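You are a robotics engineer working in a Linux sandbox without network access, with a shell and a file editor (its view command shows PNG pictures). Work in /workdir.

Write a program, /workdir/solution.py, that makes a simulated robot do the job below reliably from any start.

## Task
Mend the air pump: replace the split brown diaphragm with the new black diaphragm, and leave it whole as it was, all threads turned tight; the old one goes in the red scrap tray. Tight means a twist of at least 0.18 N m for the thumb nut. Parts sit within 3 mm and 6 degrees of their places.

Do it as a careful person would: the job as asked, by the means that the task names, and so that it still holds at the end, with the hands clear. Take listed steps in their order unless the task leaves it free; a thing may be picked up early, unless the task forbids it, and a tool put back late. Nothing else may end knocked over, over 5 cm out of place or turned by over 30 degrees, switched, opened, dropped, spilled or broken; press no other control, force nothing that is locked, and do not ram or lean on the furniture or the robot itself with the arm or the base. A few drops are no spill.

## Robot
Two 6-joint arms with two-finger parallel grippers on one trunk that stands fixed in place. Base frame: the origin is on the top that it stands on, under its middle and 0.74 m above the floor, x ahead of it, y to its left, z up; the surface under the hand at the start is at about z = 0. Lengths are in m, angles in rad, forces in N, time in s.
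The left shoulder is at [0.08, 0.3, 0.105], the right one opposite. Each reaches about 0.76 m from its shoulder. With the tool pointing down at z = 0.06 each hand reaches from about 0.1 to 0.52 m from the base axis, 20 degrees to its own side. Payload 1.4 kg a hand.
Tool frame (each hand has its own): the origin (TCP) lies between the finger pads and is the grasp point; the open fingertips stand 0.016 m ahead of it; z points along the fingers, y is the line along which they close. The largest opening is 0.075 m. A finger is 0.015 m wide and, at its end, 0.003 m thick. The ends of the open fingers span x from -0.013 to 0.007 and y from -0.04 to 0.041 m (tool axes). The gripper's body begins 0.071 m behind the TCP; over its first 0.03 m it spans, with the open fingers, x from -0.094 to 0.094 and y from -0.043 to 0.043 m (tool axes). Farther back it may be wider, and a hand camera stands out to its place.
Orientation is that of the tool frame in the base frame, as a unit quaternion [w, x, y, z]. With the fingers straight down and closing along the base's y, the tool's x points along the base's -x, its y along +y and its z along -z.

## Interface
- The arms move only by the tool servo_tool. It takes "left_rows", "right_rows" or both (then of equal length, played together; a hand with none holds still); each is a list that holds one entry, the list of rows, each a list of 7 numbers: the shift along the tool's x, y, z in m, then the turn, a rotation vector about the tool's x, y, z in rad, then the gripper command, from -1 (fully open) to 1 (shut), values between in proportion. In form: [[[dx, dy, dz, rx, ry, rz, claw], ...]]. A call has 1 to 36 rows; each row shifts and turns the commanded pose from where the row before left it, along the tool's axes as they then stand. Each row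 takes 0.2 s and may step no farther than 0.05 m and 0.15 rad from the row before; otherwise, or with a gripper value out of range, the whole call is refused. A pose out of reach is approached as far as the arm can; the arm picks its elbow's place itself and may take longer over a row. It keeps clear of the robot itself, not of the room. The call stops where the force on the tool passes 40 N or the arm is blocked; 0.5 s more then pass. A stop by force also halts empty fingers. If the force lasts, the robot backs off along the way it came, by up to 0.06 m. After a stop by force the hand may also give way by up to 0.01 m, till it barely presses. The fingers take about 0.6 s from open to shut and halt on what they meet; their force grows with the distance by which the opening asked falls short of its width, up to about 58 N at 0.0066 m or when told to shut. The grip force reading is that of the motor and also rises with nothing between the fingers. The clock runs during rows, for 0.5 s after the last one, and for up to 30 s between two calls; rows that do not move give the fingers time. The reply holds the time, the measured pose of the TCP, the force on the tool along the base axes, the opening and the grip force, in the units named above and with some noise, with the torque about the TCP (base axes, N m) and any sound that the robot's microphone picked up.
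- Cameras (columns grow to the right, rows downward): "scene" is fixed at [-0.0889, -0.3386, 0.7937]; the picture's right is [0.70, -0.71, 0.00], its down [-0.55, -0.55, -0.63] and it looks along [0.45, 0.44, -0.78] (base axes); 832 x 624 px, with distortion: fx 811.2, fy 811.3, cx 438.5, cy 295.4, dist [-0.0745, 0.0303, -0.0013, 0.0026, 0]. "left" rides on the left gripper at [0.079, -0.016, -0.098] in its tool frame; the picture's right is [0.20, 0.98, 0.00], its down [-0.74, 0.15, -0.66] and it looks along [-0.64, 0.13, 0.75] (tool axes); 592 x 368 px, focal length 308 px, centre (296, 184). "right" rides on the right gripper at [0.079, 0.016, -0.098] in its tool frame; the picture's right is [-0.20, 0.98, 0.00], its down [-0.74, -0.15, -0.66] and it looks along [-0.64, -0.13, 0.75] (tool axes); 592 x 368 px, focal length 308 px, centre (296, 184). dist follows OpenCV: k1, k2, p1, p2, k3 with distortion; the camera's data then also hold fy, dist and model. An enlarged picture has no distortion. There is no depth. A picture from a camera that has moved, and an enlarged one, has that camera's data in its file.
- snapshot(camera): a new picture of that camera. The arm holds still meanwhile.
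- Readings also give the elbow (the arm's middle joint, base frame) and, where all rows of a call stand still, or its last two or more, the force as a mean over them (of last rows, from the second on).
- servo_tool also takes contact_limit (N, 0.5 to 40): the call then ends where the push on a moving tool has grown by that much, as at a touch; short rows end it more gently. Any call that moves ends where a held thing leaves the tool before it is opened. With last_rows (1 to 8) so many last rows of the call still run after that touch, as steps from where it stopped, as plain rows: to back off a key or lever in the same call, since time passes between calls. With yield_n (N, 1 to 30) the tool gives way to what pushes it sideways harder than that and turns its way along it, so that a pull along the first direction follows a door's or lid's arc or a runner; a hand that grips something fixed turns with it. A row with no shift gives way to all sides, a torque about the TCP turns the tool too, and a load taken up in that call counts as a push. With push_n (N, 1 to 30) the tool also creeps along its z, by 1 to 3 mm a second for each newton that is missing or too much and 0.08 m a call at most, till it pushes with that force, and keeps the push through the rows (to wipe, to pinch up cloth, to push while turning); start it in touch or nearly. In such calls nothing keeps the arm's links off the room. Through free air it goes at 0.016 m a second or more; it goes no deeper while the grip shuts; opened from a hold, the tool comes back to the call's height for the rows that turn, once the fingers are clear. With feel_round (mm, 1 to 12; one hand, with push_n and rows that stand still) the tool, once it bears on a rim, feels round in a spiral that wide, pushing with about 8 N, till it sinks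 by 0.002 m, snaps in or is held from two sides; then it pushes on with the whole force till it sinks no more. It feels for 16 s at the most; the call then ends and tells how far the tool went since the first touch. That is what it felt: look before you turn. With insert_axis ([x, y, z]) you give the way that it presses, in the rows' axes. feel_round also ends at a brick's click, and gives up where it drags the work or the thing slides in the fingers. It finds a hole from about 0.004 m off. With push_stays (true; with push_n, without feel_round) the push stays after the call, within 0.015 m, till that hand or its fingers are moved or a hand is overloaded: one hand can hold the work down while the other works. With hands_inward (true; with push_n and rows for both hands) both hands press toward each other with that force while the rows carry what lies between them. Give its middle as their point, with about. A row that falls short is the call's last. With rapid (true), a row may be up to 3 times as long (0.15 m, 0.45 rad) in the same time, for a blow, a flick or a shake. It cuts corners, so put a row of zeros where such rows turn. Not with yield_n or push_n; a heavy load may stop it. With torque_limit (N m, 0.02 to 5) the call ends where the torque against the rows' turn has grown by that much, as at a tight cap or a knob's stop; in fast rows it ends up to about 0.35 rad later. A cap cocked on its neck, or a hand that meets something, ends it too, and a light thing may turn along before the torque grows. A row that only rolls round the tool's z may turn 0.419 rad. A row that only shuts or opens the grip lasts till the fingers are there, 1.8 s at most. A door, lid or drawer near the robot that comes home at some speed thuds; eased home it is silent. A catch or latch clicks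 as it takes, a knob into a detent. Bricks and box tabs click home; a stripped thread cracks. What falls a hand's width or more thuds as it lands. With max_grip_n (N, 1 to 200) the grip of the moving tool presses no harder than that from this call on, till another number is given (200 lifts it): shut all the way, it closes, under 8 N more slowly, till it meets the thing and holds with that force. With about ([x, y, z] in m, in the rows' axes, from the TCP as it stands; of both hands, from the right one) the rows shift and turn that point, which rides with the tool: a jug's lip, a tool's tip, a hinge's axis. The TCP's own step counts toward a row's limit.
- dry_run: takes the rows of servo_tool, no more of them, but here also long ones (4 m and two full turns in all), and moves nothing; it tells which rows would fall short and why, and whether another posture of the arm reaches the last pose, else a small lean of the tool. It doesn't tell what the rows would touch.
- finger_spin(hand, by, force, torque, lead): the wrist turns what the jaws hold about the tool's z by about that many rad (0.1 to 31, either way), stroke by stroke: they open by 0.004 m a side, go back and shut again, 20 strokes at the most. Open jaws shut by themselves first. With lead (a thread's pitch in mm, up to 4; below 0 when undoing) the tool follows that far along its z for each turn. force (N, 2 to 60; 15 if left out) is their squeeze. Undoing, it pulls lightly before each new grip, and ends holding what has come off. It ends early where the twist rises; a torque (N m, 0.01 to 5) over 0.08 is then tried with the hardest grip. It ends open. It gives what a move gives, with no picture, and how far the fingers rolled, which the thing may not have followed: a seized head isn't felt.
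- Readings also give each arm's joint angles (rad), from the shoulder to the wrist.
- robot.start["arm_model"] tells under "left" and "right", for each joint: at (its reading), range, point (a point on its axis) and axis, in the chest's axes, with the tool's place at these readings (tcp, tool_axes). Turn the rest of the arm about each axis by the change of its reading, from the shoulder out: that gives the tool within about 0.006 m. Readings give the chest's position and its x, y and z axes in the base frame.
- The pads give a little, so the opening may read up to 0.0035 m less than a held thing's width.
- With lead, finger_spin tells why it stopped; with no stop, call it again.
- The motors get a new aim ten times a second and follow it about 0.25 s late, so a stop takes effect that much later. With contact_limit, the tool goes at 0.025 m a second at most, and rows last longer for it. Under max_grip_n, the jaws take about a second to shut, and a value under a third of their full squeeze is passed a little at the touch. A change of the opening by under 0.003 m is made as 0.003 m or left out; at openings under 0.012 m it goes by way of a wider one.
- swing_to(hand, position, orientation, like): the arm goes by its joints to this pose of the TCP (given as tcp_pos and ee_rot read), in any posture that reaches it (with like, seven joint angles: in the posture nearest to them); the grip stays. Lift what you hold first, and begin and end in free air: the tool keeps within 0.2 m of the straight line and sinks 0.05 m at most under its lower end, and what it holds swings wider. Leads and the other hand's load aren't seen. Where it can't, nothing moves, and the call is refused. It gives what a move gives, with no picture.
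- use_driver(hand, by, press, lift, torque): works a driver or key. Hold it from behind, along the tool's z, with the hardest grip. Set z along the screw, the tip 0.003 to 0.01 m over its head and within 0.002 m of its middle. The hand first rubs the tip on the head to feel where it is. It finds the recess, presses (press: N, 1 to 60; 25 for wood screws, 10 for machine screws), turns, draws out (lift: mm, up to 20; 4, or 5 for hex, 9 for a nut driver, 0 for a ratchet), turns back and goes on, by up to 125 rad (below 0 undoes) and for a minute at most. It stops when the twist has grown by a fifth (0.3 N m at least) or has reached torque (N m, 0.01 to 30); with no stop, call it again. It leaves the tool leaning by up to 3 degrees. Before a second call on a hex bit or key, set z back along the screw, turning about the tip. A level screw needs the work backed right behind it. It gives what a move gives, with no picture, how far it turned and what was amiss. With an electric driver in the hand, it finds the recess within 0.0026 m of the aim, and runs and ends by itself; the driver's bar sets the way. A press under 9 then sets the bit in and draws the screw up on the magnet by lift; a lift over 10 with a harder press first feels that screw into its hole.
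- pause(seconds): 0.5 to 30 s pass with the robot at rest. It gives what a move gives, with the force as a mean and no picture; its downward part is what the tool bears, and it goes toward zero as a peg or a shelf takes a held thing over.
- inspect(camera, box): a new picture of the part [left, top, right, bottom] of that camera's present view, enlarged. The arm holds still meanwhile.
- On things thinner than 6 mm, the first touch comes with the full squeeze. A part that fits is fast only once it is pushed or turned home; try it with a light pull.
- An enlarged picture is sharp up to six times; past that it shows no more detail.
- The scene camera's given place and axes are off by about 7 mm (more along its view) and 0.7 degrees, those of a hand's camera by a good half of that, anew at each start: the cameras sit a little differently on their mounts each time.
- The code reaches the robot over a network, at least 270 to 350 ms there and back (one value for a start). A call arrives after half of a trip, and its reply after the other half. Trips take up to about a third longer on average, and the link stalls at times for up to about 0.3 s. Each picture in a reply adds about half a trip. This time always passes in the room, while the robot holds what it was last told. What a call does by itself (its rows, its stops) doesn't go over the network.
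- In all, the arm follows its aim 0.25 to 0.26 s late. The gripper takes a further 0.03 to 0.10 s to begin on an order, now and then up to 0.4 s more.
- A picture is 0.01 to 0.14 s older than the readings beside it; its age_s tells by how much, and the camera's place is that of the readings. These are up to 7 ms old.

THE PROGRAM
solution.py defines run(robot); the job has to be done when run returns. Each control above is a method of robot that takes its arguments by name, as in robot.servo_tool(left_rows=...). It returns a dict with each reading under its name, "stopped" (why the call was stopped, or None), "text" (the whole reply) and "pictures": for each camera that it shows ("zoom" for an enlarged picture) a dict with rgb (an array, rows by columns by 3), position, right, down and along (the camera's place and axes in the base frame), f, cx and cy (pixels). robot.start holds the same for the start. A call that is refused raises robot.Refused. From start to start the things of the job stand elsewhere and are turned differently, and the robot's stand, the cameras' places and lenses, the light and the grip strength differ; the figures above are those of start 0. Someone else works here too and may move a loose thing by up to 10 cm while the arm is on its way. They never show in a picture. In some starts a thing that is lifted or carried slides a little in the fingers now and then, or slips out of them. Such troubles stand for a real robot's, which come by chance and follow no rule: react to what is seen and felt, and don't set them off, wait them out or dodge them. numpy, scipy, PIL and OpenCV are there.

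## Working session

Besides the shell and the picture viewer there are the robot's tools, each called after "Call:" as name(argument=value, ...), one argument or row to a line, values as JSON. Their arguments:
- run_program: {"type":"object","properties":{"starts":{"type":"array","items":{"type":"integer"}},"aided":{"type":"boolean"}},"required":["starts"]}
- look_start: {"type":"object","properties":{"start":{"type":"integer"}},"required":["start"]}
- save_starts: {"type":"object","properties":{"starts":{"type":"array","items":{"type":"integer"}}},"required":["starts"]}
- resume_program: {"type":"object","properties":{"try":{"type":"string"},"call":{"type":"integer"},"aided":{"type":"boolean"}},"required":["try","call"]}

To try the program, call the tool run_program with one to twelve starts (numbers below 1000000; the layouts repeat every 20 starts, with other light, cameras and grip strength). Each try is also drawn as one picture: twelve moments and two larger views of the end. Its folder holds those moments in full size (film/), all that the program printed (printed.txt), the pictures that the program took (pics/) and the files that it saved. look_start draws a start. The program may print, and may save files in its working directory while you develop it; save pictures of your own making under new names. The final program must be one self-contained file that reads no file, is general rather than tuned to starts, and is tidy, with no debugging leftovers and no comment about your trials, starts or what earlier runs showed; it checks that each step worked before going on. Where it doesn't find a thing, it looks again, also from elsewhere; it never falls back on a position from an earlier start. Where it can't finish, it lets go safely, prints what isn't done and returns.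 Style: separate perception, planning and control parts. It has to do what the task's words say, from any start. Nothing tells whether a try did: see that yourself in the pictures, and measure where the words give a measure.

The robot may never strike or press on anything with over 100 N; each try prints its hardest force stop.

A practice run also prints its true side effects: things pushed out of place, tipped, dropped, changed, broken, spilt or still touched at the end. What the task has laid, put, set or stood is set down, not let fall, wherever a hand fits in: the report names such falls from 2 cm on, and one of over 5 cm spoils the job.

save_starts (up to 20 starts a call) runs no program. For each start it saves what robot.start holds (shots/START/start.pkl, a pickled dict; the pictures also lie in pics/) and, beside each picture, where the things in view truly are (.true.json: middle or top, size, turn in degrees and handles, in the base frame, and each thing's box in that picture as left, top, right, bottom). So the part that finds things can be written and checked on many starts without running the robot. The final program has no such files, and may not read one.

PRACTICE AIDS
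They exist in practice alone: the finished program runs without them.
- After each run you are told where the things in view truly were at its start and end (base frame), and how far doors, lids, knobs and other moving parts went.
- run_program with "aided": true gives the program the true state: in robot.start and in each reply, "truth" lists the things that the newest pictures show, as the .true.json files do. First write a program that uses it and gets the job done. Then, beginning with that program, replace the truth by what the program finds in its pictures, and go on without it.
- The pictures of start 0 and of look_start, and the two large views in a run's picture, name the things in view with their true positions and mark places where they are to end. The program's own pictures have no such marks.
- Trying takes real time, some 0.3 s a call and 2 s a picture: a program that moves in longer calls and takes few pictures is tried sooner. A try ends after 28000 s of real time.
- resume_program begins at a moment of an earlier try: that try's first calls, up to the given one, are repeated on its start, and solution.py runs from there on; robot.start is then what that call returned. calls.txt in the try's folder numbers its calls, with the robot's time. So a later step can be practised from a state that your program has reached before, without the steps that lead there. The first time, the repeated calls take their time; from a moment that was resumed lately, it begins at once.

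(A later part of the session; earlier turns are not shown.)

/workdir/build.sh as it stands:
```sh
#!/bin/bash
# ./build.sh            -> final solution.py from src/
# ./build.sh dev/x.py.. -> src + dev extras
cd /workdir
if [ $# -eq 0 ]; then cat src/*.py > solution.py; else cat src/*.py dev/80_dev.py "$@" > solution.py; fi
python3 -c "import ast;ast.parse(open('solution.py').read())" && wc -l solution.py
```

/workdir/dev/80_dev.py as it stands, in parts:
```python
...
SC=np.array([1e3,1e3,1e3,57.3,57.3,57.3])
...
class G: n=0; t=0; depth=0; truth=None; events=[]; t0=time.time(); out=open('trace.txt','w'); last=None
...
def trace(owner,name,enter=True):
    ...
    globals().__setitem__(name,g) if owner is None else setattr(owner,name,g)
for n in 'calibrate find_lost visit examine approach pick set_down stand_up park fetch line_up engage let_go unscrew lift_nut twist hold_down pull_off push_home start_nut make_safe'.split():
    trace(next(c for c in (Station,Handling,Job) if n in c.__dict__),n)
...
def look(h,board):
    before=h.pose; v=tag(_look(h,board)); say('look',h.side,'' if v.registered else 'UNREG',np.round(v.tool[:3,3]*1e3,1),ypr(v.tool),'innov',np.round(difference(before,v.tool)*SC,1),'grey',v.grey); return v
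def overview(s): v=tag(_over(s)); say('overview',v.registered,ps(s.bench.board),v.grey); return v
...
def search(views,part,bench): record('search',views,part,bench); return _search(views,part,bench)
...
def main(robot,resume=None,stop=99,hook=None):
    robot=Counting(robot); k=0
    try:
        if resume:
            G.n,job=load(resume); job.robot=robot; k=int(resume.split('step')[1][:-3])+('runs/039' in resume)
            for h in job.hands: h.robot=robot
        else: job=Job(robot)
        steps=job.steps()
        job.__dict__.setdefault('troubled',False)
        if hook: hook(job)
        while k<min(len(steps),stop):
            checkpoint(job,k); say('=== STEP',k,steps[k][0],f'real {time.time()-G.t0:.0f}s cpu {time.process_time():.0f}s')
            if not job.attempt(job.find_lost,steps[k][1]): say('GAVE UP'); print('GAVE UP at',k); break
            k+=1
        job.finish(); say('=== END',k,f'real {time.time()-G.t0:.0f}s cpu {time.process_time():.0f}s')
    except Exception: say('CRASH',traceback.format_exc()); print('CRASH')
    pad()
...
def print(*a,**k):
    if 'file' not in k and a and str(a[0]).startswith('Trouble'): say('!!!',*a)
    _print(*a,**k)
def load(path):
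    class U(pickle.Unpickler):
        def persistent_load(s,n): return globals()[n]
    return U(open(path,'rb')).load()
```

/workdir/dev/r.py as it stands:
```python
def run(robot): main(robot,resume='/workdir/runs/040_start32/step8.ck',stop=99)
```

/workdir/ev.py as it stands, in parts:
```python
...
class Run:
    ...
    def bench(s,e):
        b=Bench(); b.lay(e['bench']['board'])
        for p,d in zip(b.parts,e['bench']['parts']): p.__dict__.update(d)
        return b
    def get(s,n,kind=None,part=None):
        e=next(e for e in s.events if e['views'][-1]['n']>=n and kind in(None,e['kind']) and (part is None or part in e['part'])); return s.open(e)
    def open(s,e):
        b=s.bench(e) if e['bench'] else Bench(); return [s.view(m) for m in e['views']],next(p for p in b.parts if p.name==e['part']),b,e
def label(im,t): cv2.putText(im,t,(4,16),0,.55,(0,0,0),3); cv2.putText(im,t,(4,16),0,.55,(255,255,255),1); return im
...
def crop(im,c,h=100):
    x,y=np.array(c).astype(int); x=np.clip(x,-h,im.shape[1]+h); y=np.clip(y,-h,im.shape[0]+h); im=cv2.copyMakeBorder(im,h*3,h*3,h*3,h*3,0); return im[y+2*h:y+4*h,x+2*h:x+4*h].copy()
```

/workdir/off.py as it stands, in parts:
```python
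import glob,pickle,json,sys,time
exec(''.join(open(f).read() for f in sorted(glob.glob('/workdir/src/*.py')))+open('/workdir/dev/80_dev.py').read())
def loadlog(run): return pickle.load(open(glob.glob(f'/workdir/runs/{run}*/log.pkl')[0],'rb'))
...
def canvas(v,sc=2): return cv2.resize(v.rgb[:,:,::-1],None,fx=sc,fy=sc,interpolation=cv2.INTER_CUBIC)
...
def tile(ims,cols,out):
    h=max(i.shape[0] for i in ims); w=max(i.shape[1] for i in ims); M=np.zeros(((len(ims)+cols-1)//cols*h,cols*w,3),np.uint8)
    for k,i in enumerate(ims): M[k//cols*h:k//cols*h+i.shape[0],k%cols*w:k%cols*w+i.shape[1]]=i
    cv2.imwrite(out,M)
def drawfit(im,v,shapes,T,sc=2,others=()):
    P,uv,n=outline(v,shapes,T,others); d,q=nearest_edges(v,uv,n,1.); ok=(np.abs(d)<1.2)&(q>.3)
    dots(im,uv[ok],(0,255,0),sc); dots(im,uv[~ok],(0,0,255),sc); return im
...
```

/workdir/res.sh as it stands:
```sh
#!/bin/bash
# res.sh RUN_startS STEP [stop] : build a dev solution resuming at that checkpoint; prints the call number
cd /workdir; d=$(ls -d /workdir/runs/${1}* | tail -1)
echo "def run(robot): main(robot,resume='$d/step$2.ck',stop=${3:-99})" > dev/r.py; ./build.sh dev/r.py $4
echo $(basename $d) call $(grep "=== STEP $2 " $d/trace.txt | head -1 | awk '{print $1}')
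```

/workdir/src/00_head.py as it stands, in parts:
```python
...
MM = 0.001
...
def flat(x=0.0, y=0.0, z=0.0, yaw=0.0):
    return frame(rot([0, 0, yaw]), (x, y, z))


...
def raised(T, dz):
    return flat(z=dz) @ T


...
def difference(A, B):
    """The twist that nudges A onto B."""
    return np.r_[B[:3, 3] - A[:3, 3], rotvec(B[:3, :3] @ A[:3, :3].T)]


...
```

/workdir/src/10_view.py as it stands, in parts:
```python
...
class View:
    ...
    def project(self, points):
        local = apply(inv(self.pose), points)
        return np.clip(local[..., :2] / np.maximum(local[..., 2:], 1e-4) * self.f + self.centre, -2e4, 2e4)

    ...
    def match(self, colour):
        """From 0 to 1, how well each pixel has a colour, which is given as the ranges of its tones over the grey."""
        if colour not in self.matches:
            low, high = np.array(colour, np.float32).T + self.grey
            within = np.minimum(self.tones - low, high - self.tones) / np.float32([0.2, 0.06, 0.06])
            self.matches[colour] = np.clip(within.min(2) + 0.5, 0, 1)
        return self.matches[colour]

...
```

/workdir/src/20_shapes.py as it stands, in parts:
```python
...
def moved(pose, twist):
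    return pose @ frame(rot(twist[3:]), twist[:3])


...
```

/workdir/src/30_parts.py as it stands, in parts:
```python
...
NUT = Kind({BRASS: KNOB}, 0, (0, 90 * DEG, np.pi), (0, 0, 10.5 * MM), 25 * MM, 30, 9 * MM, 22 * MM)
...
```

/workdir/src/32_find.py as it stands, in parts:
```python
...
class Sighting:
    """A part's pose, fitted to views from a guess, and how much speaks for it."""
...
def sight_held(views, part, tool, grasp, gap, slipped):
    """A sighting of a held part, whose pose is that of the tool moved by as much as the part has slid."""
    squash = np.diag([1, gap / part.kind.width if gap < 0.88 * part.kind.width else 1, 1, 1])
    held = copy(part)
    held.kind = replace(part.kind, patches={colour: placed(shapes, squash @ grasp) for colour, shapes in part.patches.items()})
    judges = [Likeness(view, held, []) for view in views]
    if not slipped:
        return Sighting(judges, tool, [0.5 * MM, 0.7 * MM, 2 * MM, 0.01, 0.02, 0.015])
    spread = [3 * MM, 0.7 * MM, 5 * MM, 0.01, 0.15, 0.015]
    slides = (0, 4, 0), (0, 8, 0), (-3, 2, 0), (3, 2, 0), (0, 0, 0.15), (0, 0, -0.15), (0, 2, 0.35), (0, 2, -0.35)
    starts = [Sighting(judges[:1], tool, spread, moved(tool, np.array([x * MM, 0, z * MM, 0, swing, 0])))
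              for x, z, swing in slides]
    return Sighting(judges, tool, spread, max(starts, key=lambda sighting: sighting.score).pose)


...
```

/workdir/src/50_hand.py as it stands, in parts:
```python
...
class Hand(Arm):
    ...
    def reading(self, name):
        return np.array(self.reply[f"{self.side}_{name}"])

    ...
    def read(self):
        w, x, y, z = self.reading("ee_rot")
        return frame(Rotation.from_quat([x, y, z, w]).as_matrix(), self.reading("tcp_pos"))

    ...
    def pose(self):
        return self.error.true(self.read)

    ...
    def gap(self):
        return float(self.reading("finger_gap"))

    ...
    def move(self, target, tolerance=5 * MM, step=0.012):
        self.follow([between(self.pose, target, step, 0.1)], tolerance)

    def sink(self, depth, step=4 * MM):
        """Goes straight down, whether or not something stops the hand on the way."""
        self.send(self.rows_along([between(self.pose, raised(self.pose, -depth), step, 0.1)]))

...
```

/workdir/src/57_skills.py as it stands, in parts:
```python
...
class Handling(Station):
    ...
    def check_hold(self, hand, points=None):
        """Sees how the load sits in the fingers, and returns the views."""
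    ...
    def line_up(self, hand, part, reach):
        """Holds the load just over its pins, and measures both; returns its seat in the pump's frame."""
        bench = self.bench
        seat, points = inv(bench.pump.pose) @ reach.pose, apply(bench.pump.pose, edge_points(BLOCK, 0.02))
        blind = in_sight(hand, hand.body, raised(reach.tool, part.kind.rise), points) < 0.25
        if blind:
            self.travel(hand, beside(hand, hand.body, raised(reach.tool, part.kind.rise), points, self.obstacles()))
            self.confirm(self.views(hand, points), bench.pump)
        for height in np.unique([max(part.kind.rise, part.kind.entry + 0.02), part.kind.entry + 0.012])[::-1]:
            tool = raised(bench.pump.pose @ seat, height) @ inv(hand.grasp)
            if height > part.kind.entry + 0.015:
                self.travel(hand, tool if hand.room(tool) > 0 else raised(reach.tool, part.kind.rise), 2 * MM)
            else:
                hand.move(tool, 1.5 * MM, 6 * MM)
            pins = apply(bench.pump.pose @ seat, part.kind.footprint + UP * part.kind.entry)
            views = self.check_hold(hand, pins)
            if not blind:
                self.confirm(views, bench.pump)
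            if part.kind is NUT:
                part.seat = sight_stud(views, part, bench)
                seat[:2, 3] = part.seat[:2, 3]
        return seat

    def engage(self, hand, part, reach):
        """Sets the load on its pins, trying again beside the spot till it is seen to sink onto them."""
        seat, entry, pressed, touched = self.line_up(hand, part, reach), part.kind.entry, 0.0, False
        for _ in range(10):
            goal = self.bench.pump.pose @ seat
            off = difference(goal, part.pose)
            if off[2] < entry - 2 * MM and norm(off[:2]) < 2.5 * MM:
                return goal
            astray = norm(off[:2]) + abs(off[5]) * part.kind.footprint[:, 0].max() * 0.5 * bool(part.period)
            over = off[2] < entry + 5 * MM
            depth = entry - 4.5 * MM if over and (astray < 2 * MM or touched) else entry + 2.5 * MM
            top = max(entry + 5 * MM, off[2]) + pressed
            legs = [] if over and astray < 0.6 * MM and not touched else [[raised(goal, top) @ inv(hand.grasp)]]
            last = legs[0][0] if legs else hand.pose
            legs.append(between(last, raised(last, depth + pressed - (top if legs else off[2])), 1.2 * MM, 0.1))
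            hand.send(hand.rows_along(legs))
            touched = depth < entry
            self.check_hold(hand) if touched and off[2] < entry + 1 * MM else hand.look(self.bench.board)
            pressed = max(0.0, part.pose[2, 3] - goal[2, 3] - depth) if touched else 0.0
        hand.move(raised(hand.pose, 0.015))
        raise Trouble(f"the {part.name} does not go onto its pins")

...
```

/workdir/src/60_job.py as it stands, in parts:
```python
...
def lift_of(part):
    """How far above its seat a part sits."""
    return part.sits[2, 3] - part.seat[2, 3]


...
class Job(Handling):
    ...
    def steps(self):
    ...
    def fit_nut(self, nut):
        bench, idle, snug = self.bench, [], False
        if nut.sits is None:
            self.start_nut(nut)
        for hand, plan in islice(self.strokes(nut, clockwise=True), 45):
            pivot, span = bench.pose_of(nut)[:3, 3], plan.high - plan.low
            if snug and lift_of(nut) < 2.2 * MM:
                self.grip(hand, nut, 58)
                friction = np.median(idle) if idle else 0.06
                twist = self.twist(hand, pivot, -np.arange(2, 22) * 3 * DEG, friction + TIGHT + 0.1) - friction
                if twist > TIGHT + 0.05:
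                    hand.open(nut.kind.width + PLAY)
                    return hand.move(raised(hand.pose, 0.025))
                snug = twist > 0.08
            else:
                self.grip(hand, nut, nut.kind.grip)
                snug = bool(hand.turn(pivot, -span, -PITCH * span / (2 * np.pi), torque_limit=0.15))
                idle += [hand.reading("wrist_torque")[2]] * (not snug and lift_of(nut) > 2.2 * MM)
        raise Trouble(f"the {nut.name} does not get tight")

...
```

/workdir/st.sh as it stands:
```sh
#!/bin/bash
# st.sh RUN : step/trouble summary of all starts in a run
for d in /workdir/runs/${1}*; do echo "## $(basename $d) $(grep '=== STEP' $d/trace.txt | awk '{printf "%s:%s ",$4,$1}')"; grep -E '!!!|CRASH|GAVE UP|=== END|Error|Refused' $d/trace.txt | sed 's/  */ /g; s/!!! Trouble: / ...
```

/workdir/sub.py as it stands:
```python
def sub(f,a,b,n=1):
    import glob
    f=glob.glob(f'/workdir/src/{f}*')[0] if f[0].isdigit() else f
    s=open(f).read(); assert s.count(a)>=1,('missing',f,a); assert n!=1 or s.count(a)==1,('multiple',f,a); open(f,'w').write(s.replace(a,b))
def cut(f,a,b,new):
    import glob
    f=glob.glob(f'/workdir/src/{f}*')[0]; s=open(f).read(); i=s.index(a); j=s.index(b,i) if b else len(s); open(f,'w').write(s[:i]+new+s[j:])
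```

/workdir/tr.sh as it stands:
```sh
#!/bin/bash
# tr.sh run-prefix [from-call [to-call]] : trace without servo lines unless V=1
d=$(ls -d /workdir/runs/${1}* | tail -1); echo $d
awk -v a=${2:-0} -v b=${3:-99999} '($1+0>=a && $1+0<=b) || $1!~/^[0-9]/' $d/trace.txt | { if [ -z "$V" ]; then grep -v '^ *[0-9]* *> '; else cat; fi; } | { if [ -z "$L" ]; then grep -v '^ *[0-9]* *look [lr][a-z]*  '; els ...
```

View /workdir/v/a.png

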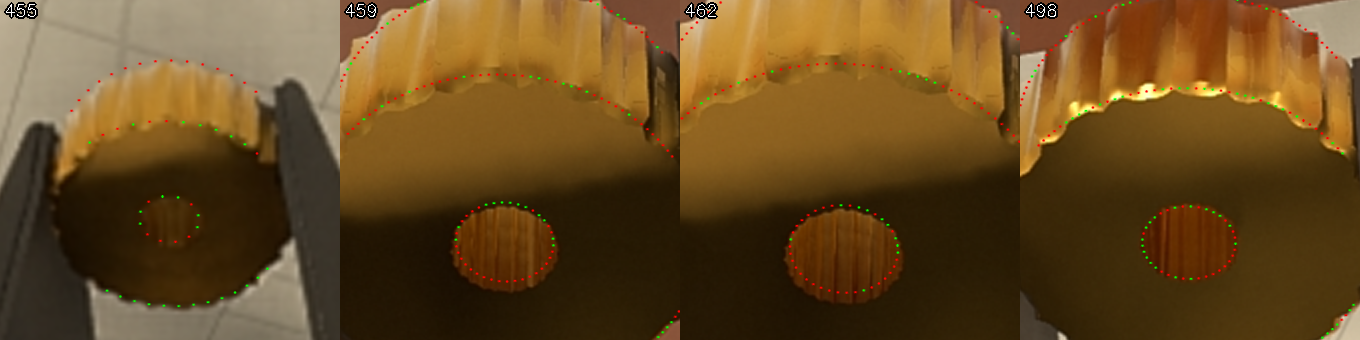

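```bash
cd /workdir; for d in runs/039_start4 runs/040_start* runs/043*; do echo $d; grep -h " held " $d/trace.txt | sed 's/\([^ ]\)  */\1 /g; s/\[ */[/g' | python3 -c "
import sys,re
for l in sys.stdin:
    m=re.search(r'(\d+) +held (.*) gap(\S+) (\[.*?\]) L\S+ S(\S+) n(\d+)( BAD)? (\[.*?\]) \| slip L\S+ S(\S+) n(\d+)( BAD)? (\[.*?\])',l)
    v=[float(x) for x in m[12][1:-1].split()]
    if max(map(abs,v[:3]))>1.5 or abs(v[3])>3: print('  ',m[1],m[2][-7:],'n',m[6],m[8],'n',m[10],m[11] or '',m[12])
"; done
```

```text
runs/039_start4
   198 b nut 1 n 39 [0. 0.1 0.5 0.2] n 47  [-0.6 0.1 0.2 3.9]
   201 b nut 1 n 49 [-0.1 0.1 0.3 0.4] n 50  [-1.4 0.2 1.9 1.9]
   307 b nut 2 n 47 [-0.1 0. 1.5 0.3] n 49  [-1.5 0.2 3.4 0.9]
   398 aphragm n 70 [0.3 0.3 1.2 0.2] n 70  [2.5 0.1 -0.9 -1.5]
   422 aphragm n 176 [-0. 0.3 1. 0.7] n 224  [-0. 0.3 1.7 -1.3]
runs/040_start20
runs/040_start21
   136 b nut 1 n 9 [0.2 -0.1 1.8 -0.1] n 46  [-1.1 0.1 7.5 2.8]
   139 b nut 1 n 46 [0.1 0.1 2.7 0. ] n 43  [-0.5 0.2 4.2 -1.3]
   249 b nut 2 n 34 [-0.2 -0. -0.7 0.2] n 47  [-1.2 0. -0.2 4.1]
   253 b nut 2 n 42 [-0.1 0. 0. -0.1] n 47  [-1.3 0.2 1.9 -1.6]
   369 aphragm n 191 [-0.5 0.1 0.7 -0.1] n 194  [-1.3 0.3 1.8 -0.2]
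   434 cover n 278 [0.1 -0.1 4.9 -1.9] n 278  [0. -0. 5.2 -2. ]
   444 cover n 132 [-0. -0.2 4.8 -1.6] n 133  [-0.5 -0.1 5.5 -1.8]
runs/040_start22
   122 b nut 1 n 39 [-0. -0. 0.2 0. ] n 42  [-1. 0. 0.4 3.4]
   125 b nut 1 n 38 [-0.2 0.1 -0.5 0.1] n 46  BAD [-1.9 0.2 1.9 -1.5]
   323 b nut 2 n 39 [-0. 0. 0.6 0.4] n 36  [-0.9 -0. 1.1 3.2]
   325 b nut 2 n 46 [-0.2 0. 0.2 0.3] n 46  [-1.6 0.1 2.1 1.4]
runs/040_start25
   135 b nut 1 n 5 [0.1 0.1 0.8 0.1] n 36  [0.9 -0.2 6.2 5.1]
runs/040_start28
   120 b nut 1 n 35 [-0.2 -0.2 -1.2 0. ] n 40  [-1.6 -0. -0.7 4.3]
   123 b nut 1 n 40 [-0.3 -0.2 -1.9 0.2] n 47  [-2.3 0.1 0.8 0. ]
   353 b nut 2 n 47 [-0.2 0. -2.6 -0.2] n 50  [0. -0. -2.5 -1.2]
   356 b nut 2 n 50 [-0.3 0. -2.5 0.3] n 55  [-1.7 -0.2 -1. 1.8]
   377 cover n 180 [0.1 0.1 -0. -0.1] n 158  [-2.2 0.1 1. 0.3]
runs/040_start31
runs/040_start32
   136 b nut 1 n 40 [-0.2 -0. -0.5 0.2] n 38  [-1.8 -0.2 2.1 -2.4]
   238 b nut 2 n 40 [-0.1 -0.1 -0.5 0.3] n 41  [-0.3 0. -1. 4.3]
   241 b nut 2 n 41 [-0.2 0. -0.5 0.2] n 43  [-1.8 -0.2 1.3 1.7]
   355 aphragm n 185 [-0. -0.2 -0. 3.2] n 188  [-0.2 -0.2 0. 3.7]
   359 aphragm n 177 [-0.1 -0.2 0.3 2.5] n 210  [-0.3 -0.3 1.6 -0.2]
   427 cover n 291 [0.1 0.3 4.9 -3.5] n 297  [-0.1 0.2 5.3 -3.6]
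   433 cover n 294 [0. 0.3 5. -3.4] n 295  [-0.2 0.2 5.4 -3.6]
   438 cover n 293 [0.1 0.3 5. -3.4] n 297  [-0.2 0.2 5.4 -3.6]
   444 cover n 296 [0. 0.3 5. -3.4] n 298  [-0.2 0.2 5.4 -3.6]
   450 cover n 294 [0.1 0.3 5. -3.4] n 298  [-0.1 0.3 5.4 -3.6]
   456 cover n 293 [0. 0.3 5. -3.4] n 297  [-0.2 0.2 5.4 -3.6]
   462 cover n 294 [0. 0.3 5. -3.5] n 297  [-0.2 0.2 5.4 -3.6]
   468 cover n 292 [0.1 0.3 4.9 -3.4] n 295  [-0.2 0.2 5.4 -3.6]
   471 cover n 146 [0.1 0.3 4.8 -3.3] n 149  [-0.2 0.1 5.4 -3.5]
runs/040_start33
   138 b nut 1 n 47 [-0. 0.1 0.8 0.2] n 46  [-0.8 0.2 1.7 0.7]
   241 b nut 2 n 42 [-0.3 0. -1.7 0. ] n 49  [-1.7 0. -0.8 4.1]
   244 b nut 2 n 38 [-0.3 0.1 -2.1 0.3] n 46  [-2.8 0.2 0.9 2.2]
runs/043_start32
   431 cover n 309 [0.4 0.2 4.3 -0.2] n 309  [0.5 0.2 4.3 -0.2]
   435 cover n 318 [0.4 0.2 4.4 -0.1] n 316  [0.6 0.2 4.3 -0.2]
   455 b nut 1 n 28 [-0.1 0.1 0.1 0. ] n 37  [-1.8 -0.2 2.6 -3.4]
   462 b nut 1 n 93 [-0. 0. -0.1 0.1] n 102  [0.8 0.2 -2.2 3.2]
   494 b nut 1 n 44 [-0.2 -0.1 0. 0.2] n 45  [-1.5 -0.3 1.9 1.5]
   498 b nut 1 n 95 [-0.2 0. 0.2 0.4] n 130  [-1.7 -0.2 1.8 2.3]Traceback (most recent call last):
  File "<string>", line 5, in <module>
    v=[float(x) for x in m[12][1:-1].split()]
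                         ~^^^^
TypeError: 'NoneType' object is not subscriptable
Traceback (most recent call last):
  File "<string>", line 5, in <module>
    v=[float(x) for x in m[12][1:-1].split()]
                         ~^^^^
TypeError: 'NoneType' object is not subscriptable
Traceback (most recent call last):
  File "<string>", line 5, in <module>
    v=[float(x) for x in m[12][1:-1].split()]
                         ~^^^^
TypeError: 'NoneType' object is not subscriptable
```

```bash
cd /workdir; python3 - <<'EOF'
import re,glob,numpy as np
for f in sorted(glob.glob('runs/04*/trace.txt'))+glob.glob('runs/039*/trace.txt'):
    last={}; out=[]; ctx=''
    for l in open(f):
        m=re.match(r'\s*(\d+)\s+> (\w) (\d+)r (max_grip_n=\S+)?.*?\[(.*?)\] F \[(.*?)\].*gap (\S+)',l)
        k=re.match(r'\s*\d+\s+(pick|unscrew|pull_off|start_nut) (.*?)( transfer.*)?$',l)
        if k: ctx=k[1]+' '+k[2][-6:]
        if m:
            p=np.array(m[5].split(),float)
            if m[4] and m[2] in last and ctx.startswith('pick'): out.append(f"{m[1]}{ctx[4:]}{np.round(p-last[m[2]],1)}")
            last[m[2]]=p
    print(f[5:16],' '.join(out).replace('  ',' '))
EOF
```

```text
040_start20 
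040_start21 267 cover[-0.7 0.7 -1.9] 287 lever[-0.3 0.8 -1.2] 362 phragm[-0.3 -0.8 -0.6] 377 phragm[-0.3 0.3 -1.8] 395 lever[-0.3 0.1 -0.4] 426 cover[-0.8 0.2 -1.2]
040_start22 320 nut 2[0.3 0. 0.7] 342 cover[-0.7 -0.1 1.3] 368 lever[-0.9 0.8 -1.7]
040_start25 179 nut 1[-0.7 0.2 -0.6]
040_start28 374 cover[-0.3 -0.6 0.1] 394 lever[ 0.4 1.3 -1.9]
040_start31 
040_start32 254 cover[-0.3 0.3 -1.4] 274 lever[-0.1 -0.2 -1.4] 347 phragm[-0.7 -0.3 -0.5] 364 phragm[-0.1 -0.3 -1.1] 387 lever[-0.5 -0.8 -1.5] 419 cover[ 0.2 -0.8 -1.2]
040_start33 260 cover[ 0.1 -0.1 -1.6] 283 lever[ 0.2 -0.6 1. ]
043_start32 419 cover[ 0.4 -0.7 1.1] 452 nut 1[-4.6 -2.6 -0.7] 491 nut 1[0.8 0.3 1.1] 525 nut 1[-0.8 -0.2 0.6]
039_start12 251 cover[ 0.3 0.3 -1.4] 272 lever[-0.8 0.4 -1.6]
039_start0/ 252 cover[ 0.2 -0.4 -0.2] 287 lever[ 0. -0.7 1.5]
039_start11 288 cover[-0.6 -0.5 -1.5] 311 lever[-1. -0.1 -1.4]
039_start5/ 
039_start13 
039_start4/ 322 cover[-1.  0.3 -2. ] 348 lever[-0.2 -0.3 0.6] 412 phragm[-0.3 -0.3 -0.5] 429 phragm[ 0.3 0.1 -0.5] 447 lever[ 0.1 0.3 -0.3] 479 cover[-0.8 -0.1 -2.9]
```

```bash
cd /workdir; cat > /tmp/e.py <<'EOF'
from sub import *
sub('60','''                idle += [hand.reading("wrist_torque")[2]] * (not snug and lift_of(nut) > 2.2 * MM)
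''','''                if not snug and lift_of(nut) > 2.2 * MM:
                    idle.append(hand.reading("wrist_torque")[2])
''')
sub('32','''    spread = [3 * MM, 0.7 * MM, 5 * MM, 0.01, 0.15, 0.015]
    slides = (0, 4, 0), (0, 8, 0), (-3, 2, 0), (3, 2, 0), (0, 0, 0.15), (0, 0, -0.15), (0, 2, 0.35), (0, 2, -0.35)
    starts = [Sighting(judges[:1], tool, spread, moved(tool, np.array([x * MM, 0, z * MM, 0, swing, 0])))
              for x, z, swing in slides]
''','''    spread = [3 * MM, 0.7 * MM, 5 * MM, 0.01, 0.15, 0.015] if part.period else [0.3 * MM, 0.7 * MM, 6 * MM, 0.01, 0.03, 0.015]
    slides = (4, 0), (8, 0), (-4, 0), (2, 0.15), (2, -0.15)
    starts = [Sighting(judges[:1], tool, spread, moved(tool, np.array([0, 0, z * MM, 0, swing, 0]))) for z, swing in slides]
''')
sub('57','''    def engage(self, hand, part, reach):''','''    def feel_height(self, hand, nut, goal):
        """Rests the nut on top of its stud, which tells what a picture cannot: how far it is from the camera."""
        aside = flat(*hand.pose[:2, 1] * 4.5 * MM) @ goal
        hand.move(raised(aside, nut.kind.entry + 5 * MM) @ inv(hand.grasp), 1.2 * MM)
        hand.sink(nut.pose[2, 3] - goal[2, 3] - nut.kind.entry + 4 * MM, 1.5 * MM)
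        view = self.check_hold(hand)[0]
        ray, error = nut.pose[:3, 3] - view.eye, goal[2, 3] + nut.kind.entry - nut.pose[2, 3]
        nut.pose = flat(*ray / ray[2] * error) @ nut.pose
        hand.grasp = hand.first_grasp = inv(view.tool) @ nut.pose

    def engage(self, hand, part, reach):''')
sub('57','''        for _ in range(10):
            goal = self.bench.pump.pose @ seat
''','''        if part.kind is NUT:
            self.feel_height(hand, part, self.bench.pump.pose @ seat)
            touched = True
        for _ in range(10):
            goal = self.bench.pump.pose @ seat
''')
sub('57','''        hand.sink(nut.pose[2, 3] - goal[2, 3] - nut.kind.entry + 4 * MM, 1.5 * MM)
''','''        hand.sink((hand.pose @ hand.grasp)[2, 3] - goal[2, 3] - nut.kind.entry + 4 * MM, 1.5 * MM)
''')
sub('dev/80_dev.py',"start_nut make_safe'","start_nut make_safe feel_height'")
sub('dev/80_dev.py',"""'innov',np.round(difference(before,v.tool)*SC,1),'grey',v.grey); return v""","""'innov',np.round(difference(before,v.tool)*SC,1),*(['load',np.round(difference(h.load.seat,inv(G.bench.pump.pose)@h.load.pose)*SC,1)[:3]] if h.load else [])); return v""")
sub('dev/80_dev.py',"        steps=job.steps()\n","        steps=job.steps(); G.bench=job.bench\n")
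EOF
python3 /tmp/e.py; ./res.sh 043 9
```

```text
2501 solution.py
043_start32 call 444
```

Call:
resume_program(
  try="043_start32",
  call=444,
  aided=true,
)

```text
start 32: the program ran to its end; ended at 1233 s after 231 calls; force stops 0; side effects: none; picture: runs/044_start32/film.png
truly, at the start (base frame, m): air pump chassis middle [0.357, -0.276, 0.043], turned -61.0 degrees; air pump cover middle [0.357, -0.276, 0.049], turned -61.0 degrees; thumb nut middle [0.325, -0.219, 0.075], turned -61.0 degrees; thumb nut middle [0.389, -0.334, 0.075], turned -61.0 degrees; scrap top [0.291, -0.438, 0.013], turned -91.0 degrees; orange towel middle [0.439, 0.269, 0.022], its own corners [[0.529, 0.28, 0.003], [0.446, 0.369, 0.003], [0.355, 0.38, 0.022], [0.358, 0.141, 0.005]], 30% lying open; grey project board middle [0.354, -0.224, 0.005], turned -91.0 degrees; red scrap tray middle [0.291, -0.438, 0.02], turned -91.0 degrees; air pump leaflet middle [0.632, -0.148, 0.133], turned -86.0 degrees
truly, at the end (base frame, m): air pump chassis middle [0.359, -0.276, 0.043], turned -62.0 degrees; air pump cover middle [0.36, -0.276, 0.049], turned -62.0 degrees; thumb nut middle [0.328, -0.217, 0.075], turned -48.0 degrees; thumb nut middle [0.389, -0.334, 0.075], turned -58.0 degrees; split brown diaphragm middle [0.293, -0.437, 0.026], turned 59.0 degrees; scrap top [0.291, -0.438, 0.013], turned -91.0 degrees; red scrap tray middle [0.291, -0.438, 0.02], turned -91.0 degrees; orange towel middle [0.439, 0.269, 0.022], its own corners [[0.529, 0.28, 0.003], [0.446, 0.369, 0.003], [0.355, 0.38, 0.022], [0.358, 0.141, 0.005]], 30% lying open; grey project board middle [0.354, -0.224, 0.005], turned -91.0 degrees
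                                                                                                                                                                                                                                                                                                                                                                                                                                                                                                                                                                                                                                                                                                                                                                                                                                                                                                                                                                                                                                                                                                                                                                                                                                                                                                                                                                                                                                                                                                                                                                                                                                                                                                                                                                                                                                                                                                                                                                                                                                                                                                                                                                                                                                                                                                                                                                                                                                                                                                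                                                                                                  .
```

```bash
cd /workdir
./st.sh 044; L=1 ./tr.sh 044 455 470 | grep -v 'confirm\|plan_\|reach_for\|line_up'; ./tr.sh 044 470 | grep 'seated' | awk '{printf "%s:%s ",$1,$(NF-3)}'; echo; V=1 W=120 ./tr.sh 044 470 560 | grep 'torque_limit' | tail -5
```

```text
## 044_start32 9:444 10:555 11:668 
 x 675 === END 12 real 490s cpu 23s
/workdir/runs/044_start32
 455 look right [295.1 -134.6 54.9] [-60.8 1.5 -0.6] innov [0.4 0.3 -0.1 -0.1 -0.2 0.1] load [-86.1 16.7 -31.1]
 455 held thumb nut 1 gap24.6 [-0.6 0.2 19.] L0.90 S0.71 n39 [-0.1 -0. 0.7 0.2] | slip L0.90 S0.64 n35 [-0. -0.1 0.7 0.3]
 455 engage right thumb nut 1 reach c0.1 (322.4,-218.1,67.0) y-76.0 t0.0 tool[-76.5 -0.1 -1.4]
 458 look right [321.7 -216.8 115.4] [-76.5 -0.2 -1.5] innov [0.2 1. 0.3 0.1 0.1 0.2] load [-0.8 -0.5 28.7]
 459 held thumb nut 1 gap24.6 [-0.6 0.2 19.] L0.88 S0.47 n112 [0. 0. 0.7 0.] | slip L0.88 S0.47 n110 [-0. -0. 0.9 -0.2]
 459 stud [-66.19 0.16 58.] 
 461 look right [322.3 -216.5 108.2] [-76.4 -0.1 -1.1] innov [0.6 -0. -0.2 -0. -0.1 -0.] load [0.7 0.3 21.4]
 462 held thumb nut 1 gap24.6 [-0.6 0.2 19.] L0.87 S0.50 n118 [0.1 -0.1 0.6 0.1] | slip L0.87 S0.49 n117 [0. -0.1 0.7 -0.]
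 462 stud [-66.5 0.39 58.] 
 462 = -> (-66.5,0.4,58.0) y-15.0 t0.0 [1.0s]
 462 feel_height right thumb nut 1 (321.9,-216.3,67.0) y-75.9 t0.0
 465 look right [327.1 -215.7 95.5] [-76.4 -0.1 -1.3] innov [0.7 -0.4 0.2 -0. -0. -0.] load [2.5 4.5 8.9]
 465 held thumb nut 1 gap24.6 [-0.6 0.2 19.] L0.85 S0.85 n46 [0.1 -0.1 0.9 0.3] | slip L0.85 S0.83 n45 [0. -0.2 1.1 0.2]
 467 look right [321.9 -216.8 92.4] [-76.4 -0.2 -1.2] innov [0.3 -0.3 0.4 -0. -0. 0.] load [0.6 -0.5 5.9]
 467 held thumb nut 1 gap24.6 [-0.1 0.2 19.5] L0.84 S0.73 n39 [-0. -0. 0.1 0.3] | slip L0.84 S0.76 n40 [-0. 0. -0.1 0.9]
 467 = -> (321.9,-216.3,67.0) y-75.9 t0.0 [1.6s]
473:5.5 481:5.8 488:4.9 494:4.9 500:3.6 507:3.8 514:3.2 521:2.9 528:2.4 535:1.6 541:0.5 547:-0.4 585:5.9 592:5.7 598:4.8 606:4.7 612:3.9 619:3.3 626:2.9 632:2.5 638:1.8 644:1.3 651:0.9 657:0.5 670:-0.7 672:0.3 674:0.4 
 517 > r 12r rapid=True torque_limit=0.15 [326. -215.3 90.1] F [1.9 0. 0.6] Mz 0.06 gap 24.9 
 524 > r 12r rapid=True torque_limit=0.15 [326.2 -214.8 90.8] F [2.9 2.3 1.8] Mz 0.04 gap 24.6 
 531 > r 12r rapid=True torque_limit=0.15 [326.6 -214.2 88.9] F [-1.3 1.7 0.3] Mz 0.09 gap 24.9 
 537 > r 12r rapid=True torque_limit=0.15 [326.7 -214. 88.7] F [-1.5 0.1 0.2] Mz 0.08 gap 24.4 
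 543 > r 12r rapid=True torque_limit=0.15 [326.3 -216.1 86.6] F [-1.7 -0.5 -1.8] Mz -0.05 gap 24.6 stopped in row 12 (ri
```

View /workdir/runs/044_start32/film.png

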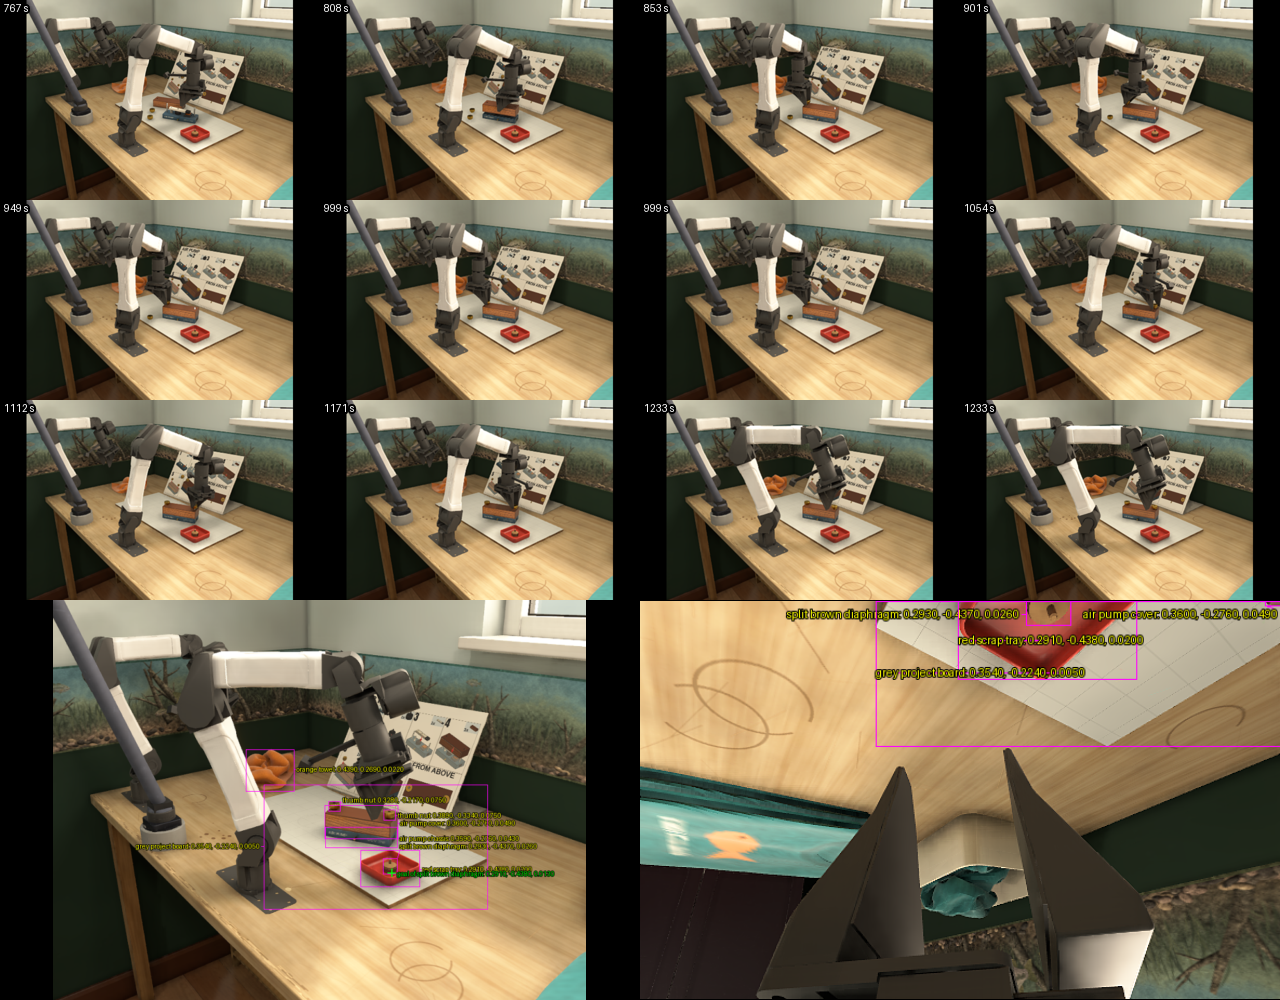

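```bash
cd /workdir; V=1 W=130 ./tr.sh 044 543 555 | grep -v 'confirm'; V=1 W=130 ./tr.sh 044 654 668 | grep '>\|seated'; grep "torque_limit" runs/044*/trace.txt | tail -1 | cut -c100-500
```

```text
/workdir/runs/044_start32
 543 > r 12r rapid=True torque_limit=0.15 [326.3 -216.1 86.6] F [-1.7 -0.5 -1.8] Mz -0.05 gap 24.6 stopped in row 12 (right hand):
 544 > r 1r [326.5 -215.1 86.5] F [0.9 -0.2 -0.1] Mz -0.06 gap 40.7 
 545 > r 11r rapid=True [332.1 -214. 83.5] F [1.1 -0.1 1.2] Mz 0.01 gap 40.7 
 546 > r 1r [329.2 -213.4 84.9] F [2. -0.2 0.2] Mz 0.02 gap 40.7 
 547 seated thumb nut 1 L0.95 S0.62 n51 [-0.2 -0.6 -0.4 0.7 -0.2 0.]
 548 > r 1r max_grip_n=58 [328.8 -213.8 84.9] F [-0.3 0. -0.5] Mz 0.05 gap 24.4 
 548 twist right 0.35
 549 > r 5r [327.9 -212.8 83.7] F [-0.4 -0.2 8.5] Mz 0.08 gap 24.4 
 550 > r 5r [328.2 -213.7 83.5] F [-1.3 -1.9 7.8] Mz 0.3 gap 24.4 
 551 > r 4r [328.2 -214.4 83.5] F [-0.7 -1.6 8.4] Mz 0.35 gap 24.4 
 552 > r 4r [328.2 -214.2 83.4] F [-0.1 -0.5 8.7] Mz 0.39 gap 24.6 
 553 > r 5r [328.6 -213.5 84.6] F [1.1 1.2 0.4] Mz 0.05 gap 24.6 
 553 = -> 0.39 
 554 > r 1r [328.3 -213.8 84.5] F [1.6 0.4 0.5] Mz 0.0 gap 40.7 
 555 > r 3r [328. -213.8 106.8] F [-0.7 -1.3 -1.3] Mz 0.04 gap 40.7 
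 555 === STEP 10 screw on and tighten the thumb nut 2 real 241s cpu 9s
 555 find_lost 
 555 start_nut thumb nut 2
 555 fetch thumb nut 2
 555 plan_transfer thumb nut 2 right -> transfer right c0.0 reach c0.0 (242.6,-191.9,9.0) y44.3 t0.0 tool[44.3 0. 0.] 
 555 pick thumb nut 2 transfer right c0.0 reach c0.0 (242.6,-191.9,9.0) y44.3 t0.0 tool[44.3 0. 0.]
 555 approach right thumb nut 2 (242.6,-191.9,28.5) y-135.7 t180.0
 654 > r 1r [388.7 -333.6 87.6] F [-0.4 0. -0.2] Mz -0.07 gap 41.4 
 655 > r 12r rapid=True [393.6 -331.5 84.5] F [-3.9 -0.9 -1.8] Mz -0.05 gap 41.4 
 656 > r 1r [393.1 -331.5 84.9] F [-0.2 0.3 -0.4] Mz -0.01 gap 41.4 
 657 seated thumb nut 2 L0.98 S0.67 n57 [0.3 0.2 0.5 -0.6 0.2 -0.]
 658 > r 1r max_grip_n=58 [391.9 -331.8 85.2] F [-0.9 -0.1 -0.4] Mz -0.02 gap 24.9 
 659 > r 6r [391. -331. 83.6] F [1.4 -0.7 9.5] Mz 0.0 gap 24.9 
 660 > r 5r [390.9 -330.7 83.3] F [0.1 -2. 8.4] Mz 0.27 gap 24.6 
 661 > r 4r [391.1 -330.9 83.1] F [-0.7 0.2 8.6] Mz 0.13 gap 24.4 
 662 > r 4r [391.2 -330.5 83.] F [0.9 -1. 9.5] Mz 0.12 gap 24.2 
 663 > r 4r [391.2 -331. 82.8] F [-0.4 -1.1 8.7] Mz 0.18 gap 24.2 
 664 > r 4r [391.2 -331.2 82.7] F [0.1 -0.6 8.6] Mz 0.33 gap 24.2 
 665 > r 4r [391.2 -330.9 82.7] F [-0.7 -1.3 7.9] Mz 0.34 gap 24.2 
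 666 > r 5r [391.5 -331.6 83.8] F [0.2 0.4 0.1] Mz -0.02 gap 24.2 
 666 = -> 0.34 
 667 > r 1r [391.6 -331.4 83.8] F [0.2 0.5 -0.2] Mz -0.02 gap 41.1 
 668 > r 3r [391.1 -331. 107.5] F [-1.5 0. -1.6] Mz 0.0 gap 41.1 
.4 stopped in row 12 (right hand): the torque grew by the amount asked; the commanded pose is now the measured one ['stopped in row 12 (right hand): the torque grew by the amount asked; the commanded pose is now the measured one']
```

```bash
cd /workdir; cat > t51.py <<'EOF'
exec(open('ev.py').read())
ims=[]
for run in '040_start21 040_start22 040_start28 040_start32 040_start33 039_start0 039_start4 039_start11'.split():
    try: r=Run(run)
    except Exception as x: print(run,x); continue
    es=[e for e in r.events if e['kind']=='confirm' and e['part']=='lever']
    for e in es[:1]+es[2:3]:
        vs,p,b,e=r.open(e); v=vs[0]; im=canvas(v,1)
        ims.append(label(crop(im,v.project(p.pose[:3,3]),115),f'{run[-7:]} {v.n}'))
print(len(ims)); tile(ims[:12],6,'v/a.png')
EOF
python3 t51.py
```

```text
11
```

View /workdir/v/a.png

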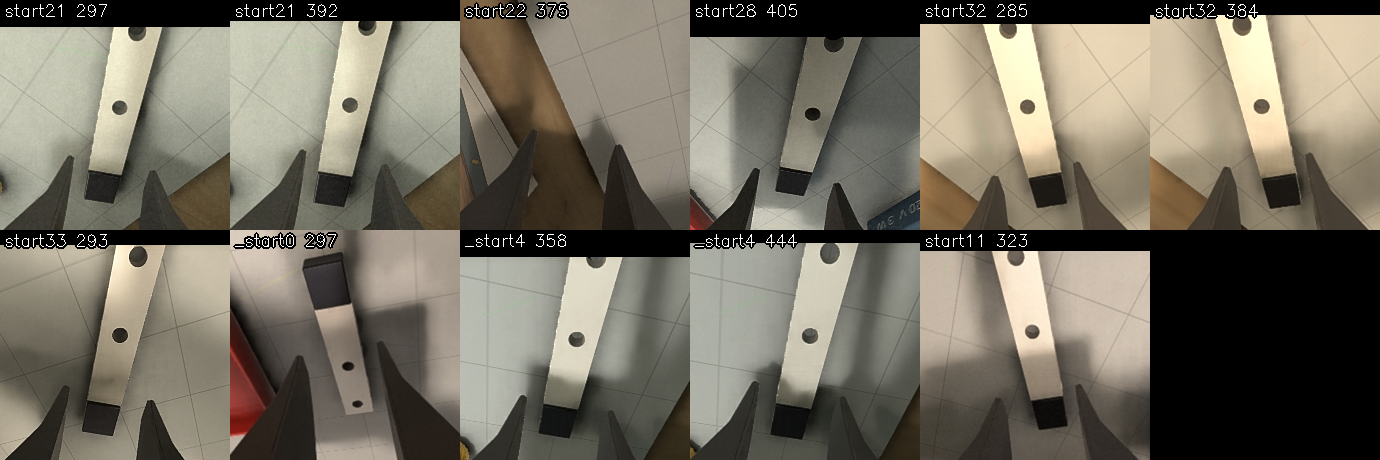

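```bash
cd /workdir; ./tr.sh 040_start22 225 305 | grep 'confirm\|seated\|!!!\|strokes' | cut -c1-120 | head -30; cat > t51.py <<'EOF'
exec(open('ev.py').read())
r=Run('040_start22'); ims=[]
for n in (240,296):
    vs,p,b,e=r.get(n,'confirm'); v=vs[0]; im=canvas(v,1); drawfit(im,v,p.shapes,p.pose,1); ims.append(label(im,str(v.n)))
tile(ims,2,'v/a.png')
EOF
python3 t51.py
```

```text
 226 confirm pump L0.59 S0.73 n147 v0.06 (345.3,75.2,9.0) y-99.1 t0.0 d [-0.3 -0.7 0.3]
 226 seated thumb nut 2 L0.94 S0.52 n47 [-0. -0.1 1. 0.2 -0.1 -0.]
 236 confirm pump L0.74 S0.73 n150 v0.09 (345.5,75.4,9.0) y-99.3 t0.0 d [0.1 0.2 -0.2]
 236 seated thumb nut 2 L0.94 S0.62 n55 [-0.2 -0.2 1.2 0.3 -0.2 -0.]
 244 confirm pump L0.56 S0.70 n125 v0.06 (345.2,75.1,9.0) y-99.0 t0.0 d [-0.2 -0.3 0.3]
 244 seated thumb nut 2 L0.93 S0.58 n52 [-0.3 -0.4 1.2 0.3 -0.1 -0.]
 251 confirm pump L0.63 S0.74 n151 v0.06 (345.2,74.5,9.0) y-99.2 t0.0 d [-0.1 -0.5 -0.1]
 251 seated thumb nut 2 L0.93 S0.63 n56 [-0.2 -0.4 1.6 0.3 -0.1 -0.]
 259 confirm pump L0.69 S0.63 n113 v0.09 (345.2,74.7,9.0) y-99.1 t0.0 d [0. 0.2 0.]
 259 seated thumb nut 2 L0.93 S0.66 n59 [-0.4 -0.6 1.9 0.4 -0.6 -0.]
 266 confirm pump L0.81 S0.73 n128 v0.09 (345.1,73.9,9.0) y-99.1 t0.0 d [-0.1 -0.8 -0.]
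 266 seated thumb nut 2 L0.93 S0.68 n59 [-0.3 -0.6 1.8 0.5 -0.2 -0.]
 274 confirm pump L0.61 S0.63 n90 v0.06 (345.6,74.2,9.0) y-99.5 t0.0 d [0.6 0.2 -0.4]
 274 seated thumb nut 2 L0.94 S0.58 n52 [-0.3 -0.5 2.3 0.5 -0.3 -0.]
 285 confirm pump L0.75 S0.73 n144 v0.09 (345.5,74.5,9.0) y-99.0 t0.0 d [-0.2 0.3 0.5]
 285 seated thumb nut 2 L0.93 S0.58 n51 [-0.3 -0.6 2.8 0.5 -0.3 -0.]
 294 confirm pump L0.84 S0.73 n128 v0.06 (345.5,75.2,9.0) y-98.9 t0.0 d [0.1 0.7 0.1]
 294 seated thumb nut 2 L0.93 S0.65 n59 [-0.3 -0.6 3.2 0.4 -0.2 -0.]
 302 confirm pump L0.98 S0.59 n118 v0.09 (345.7,76.2,9.0) y-98.9 t0.0 d [0.1 1.1 0.1]
 302 seated thumb nut 2 NONE
 302 !!! Trouble: the thumb nut 2 is not to be seen where it was.
```

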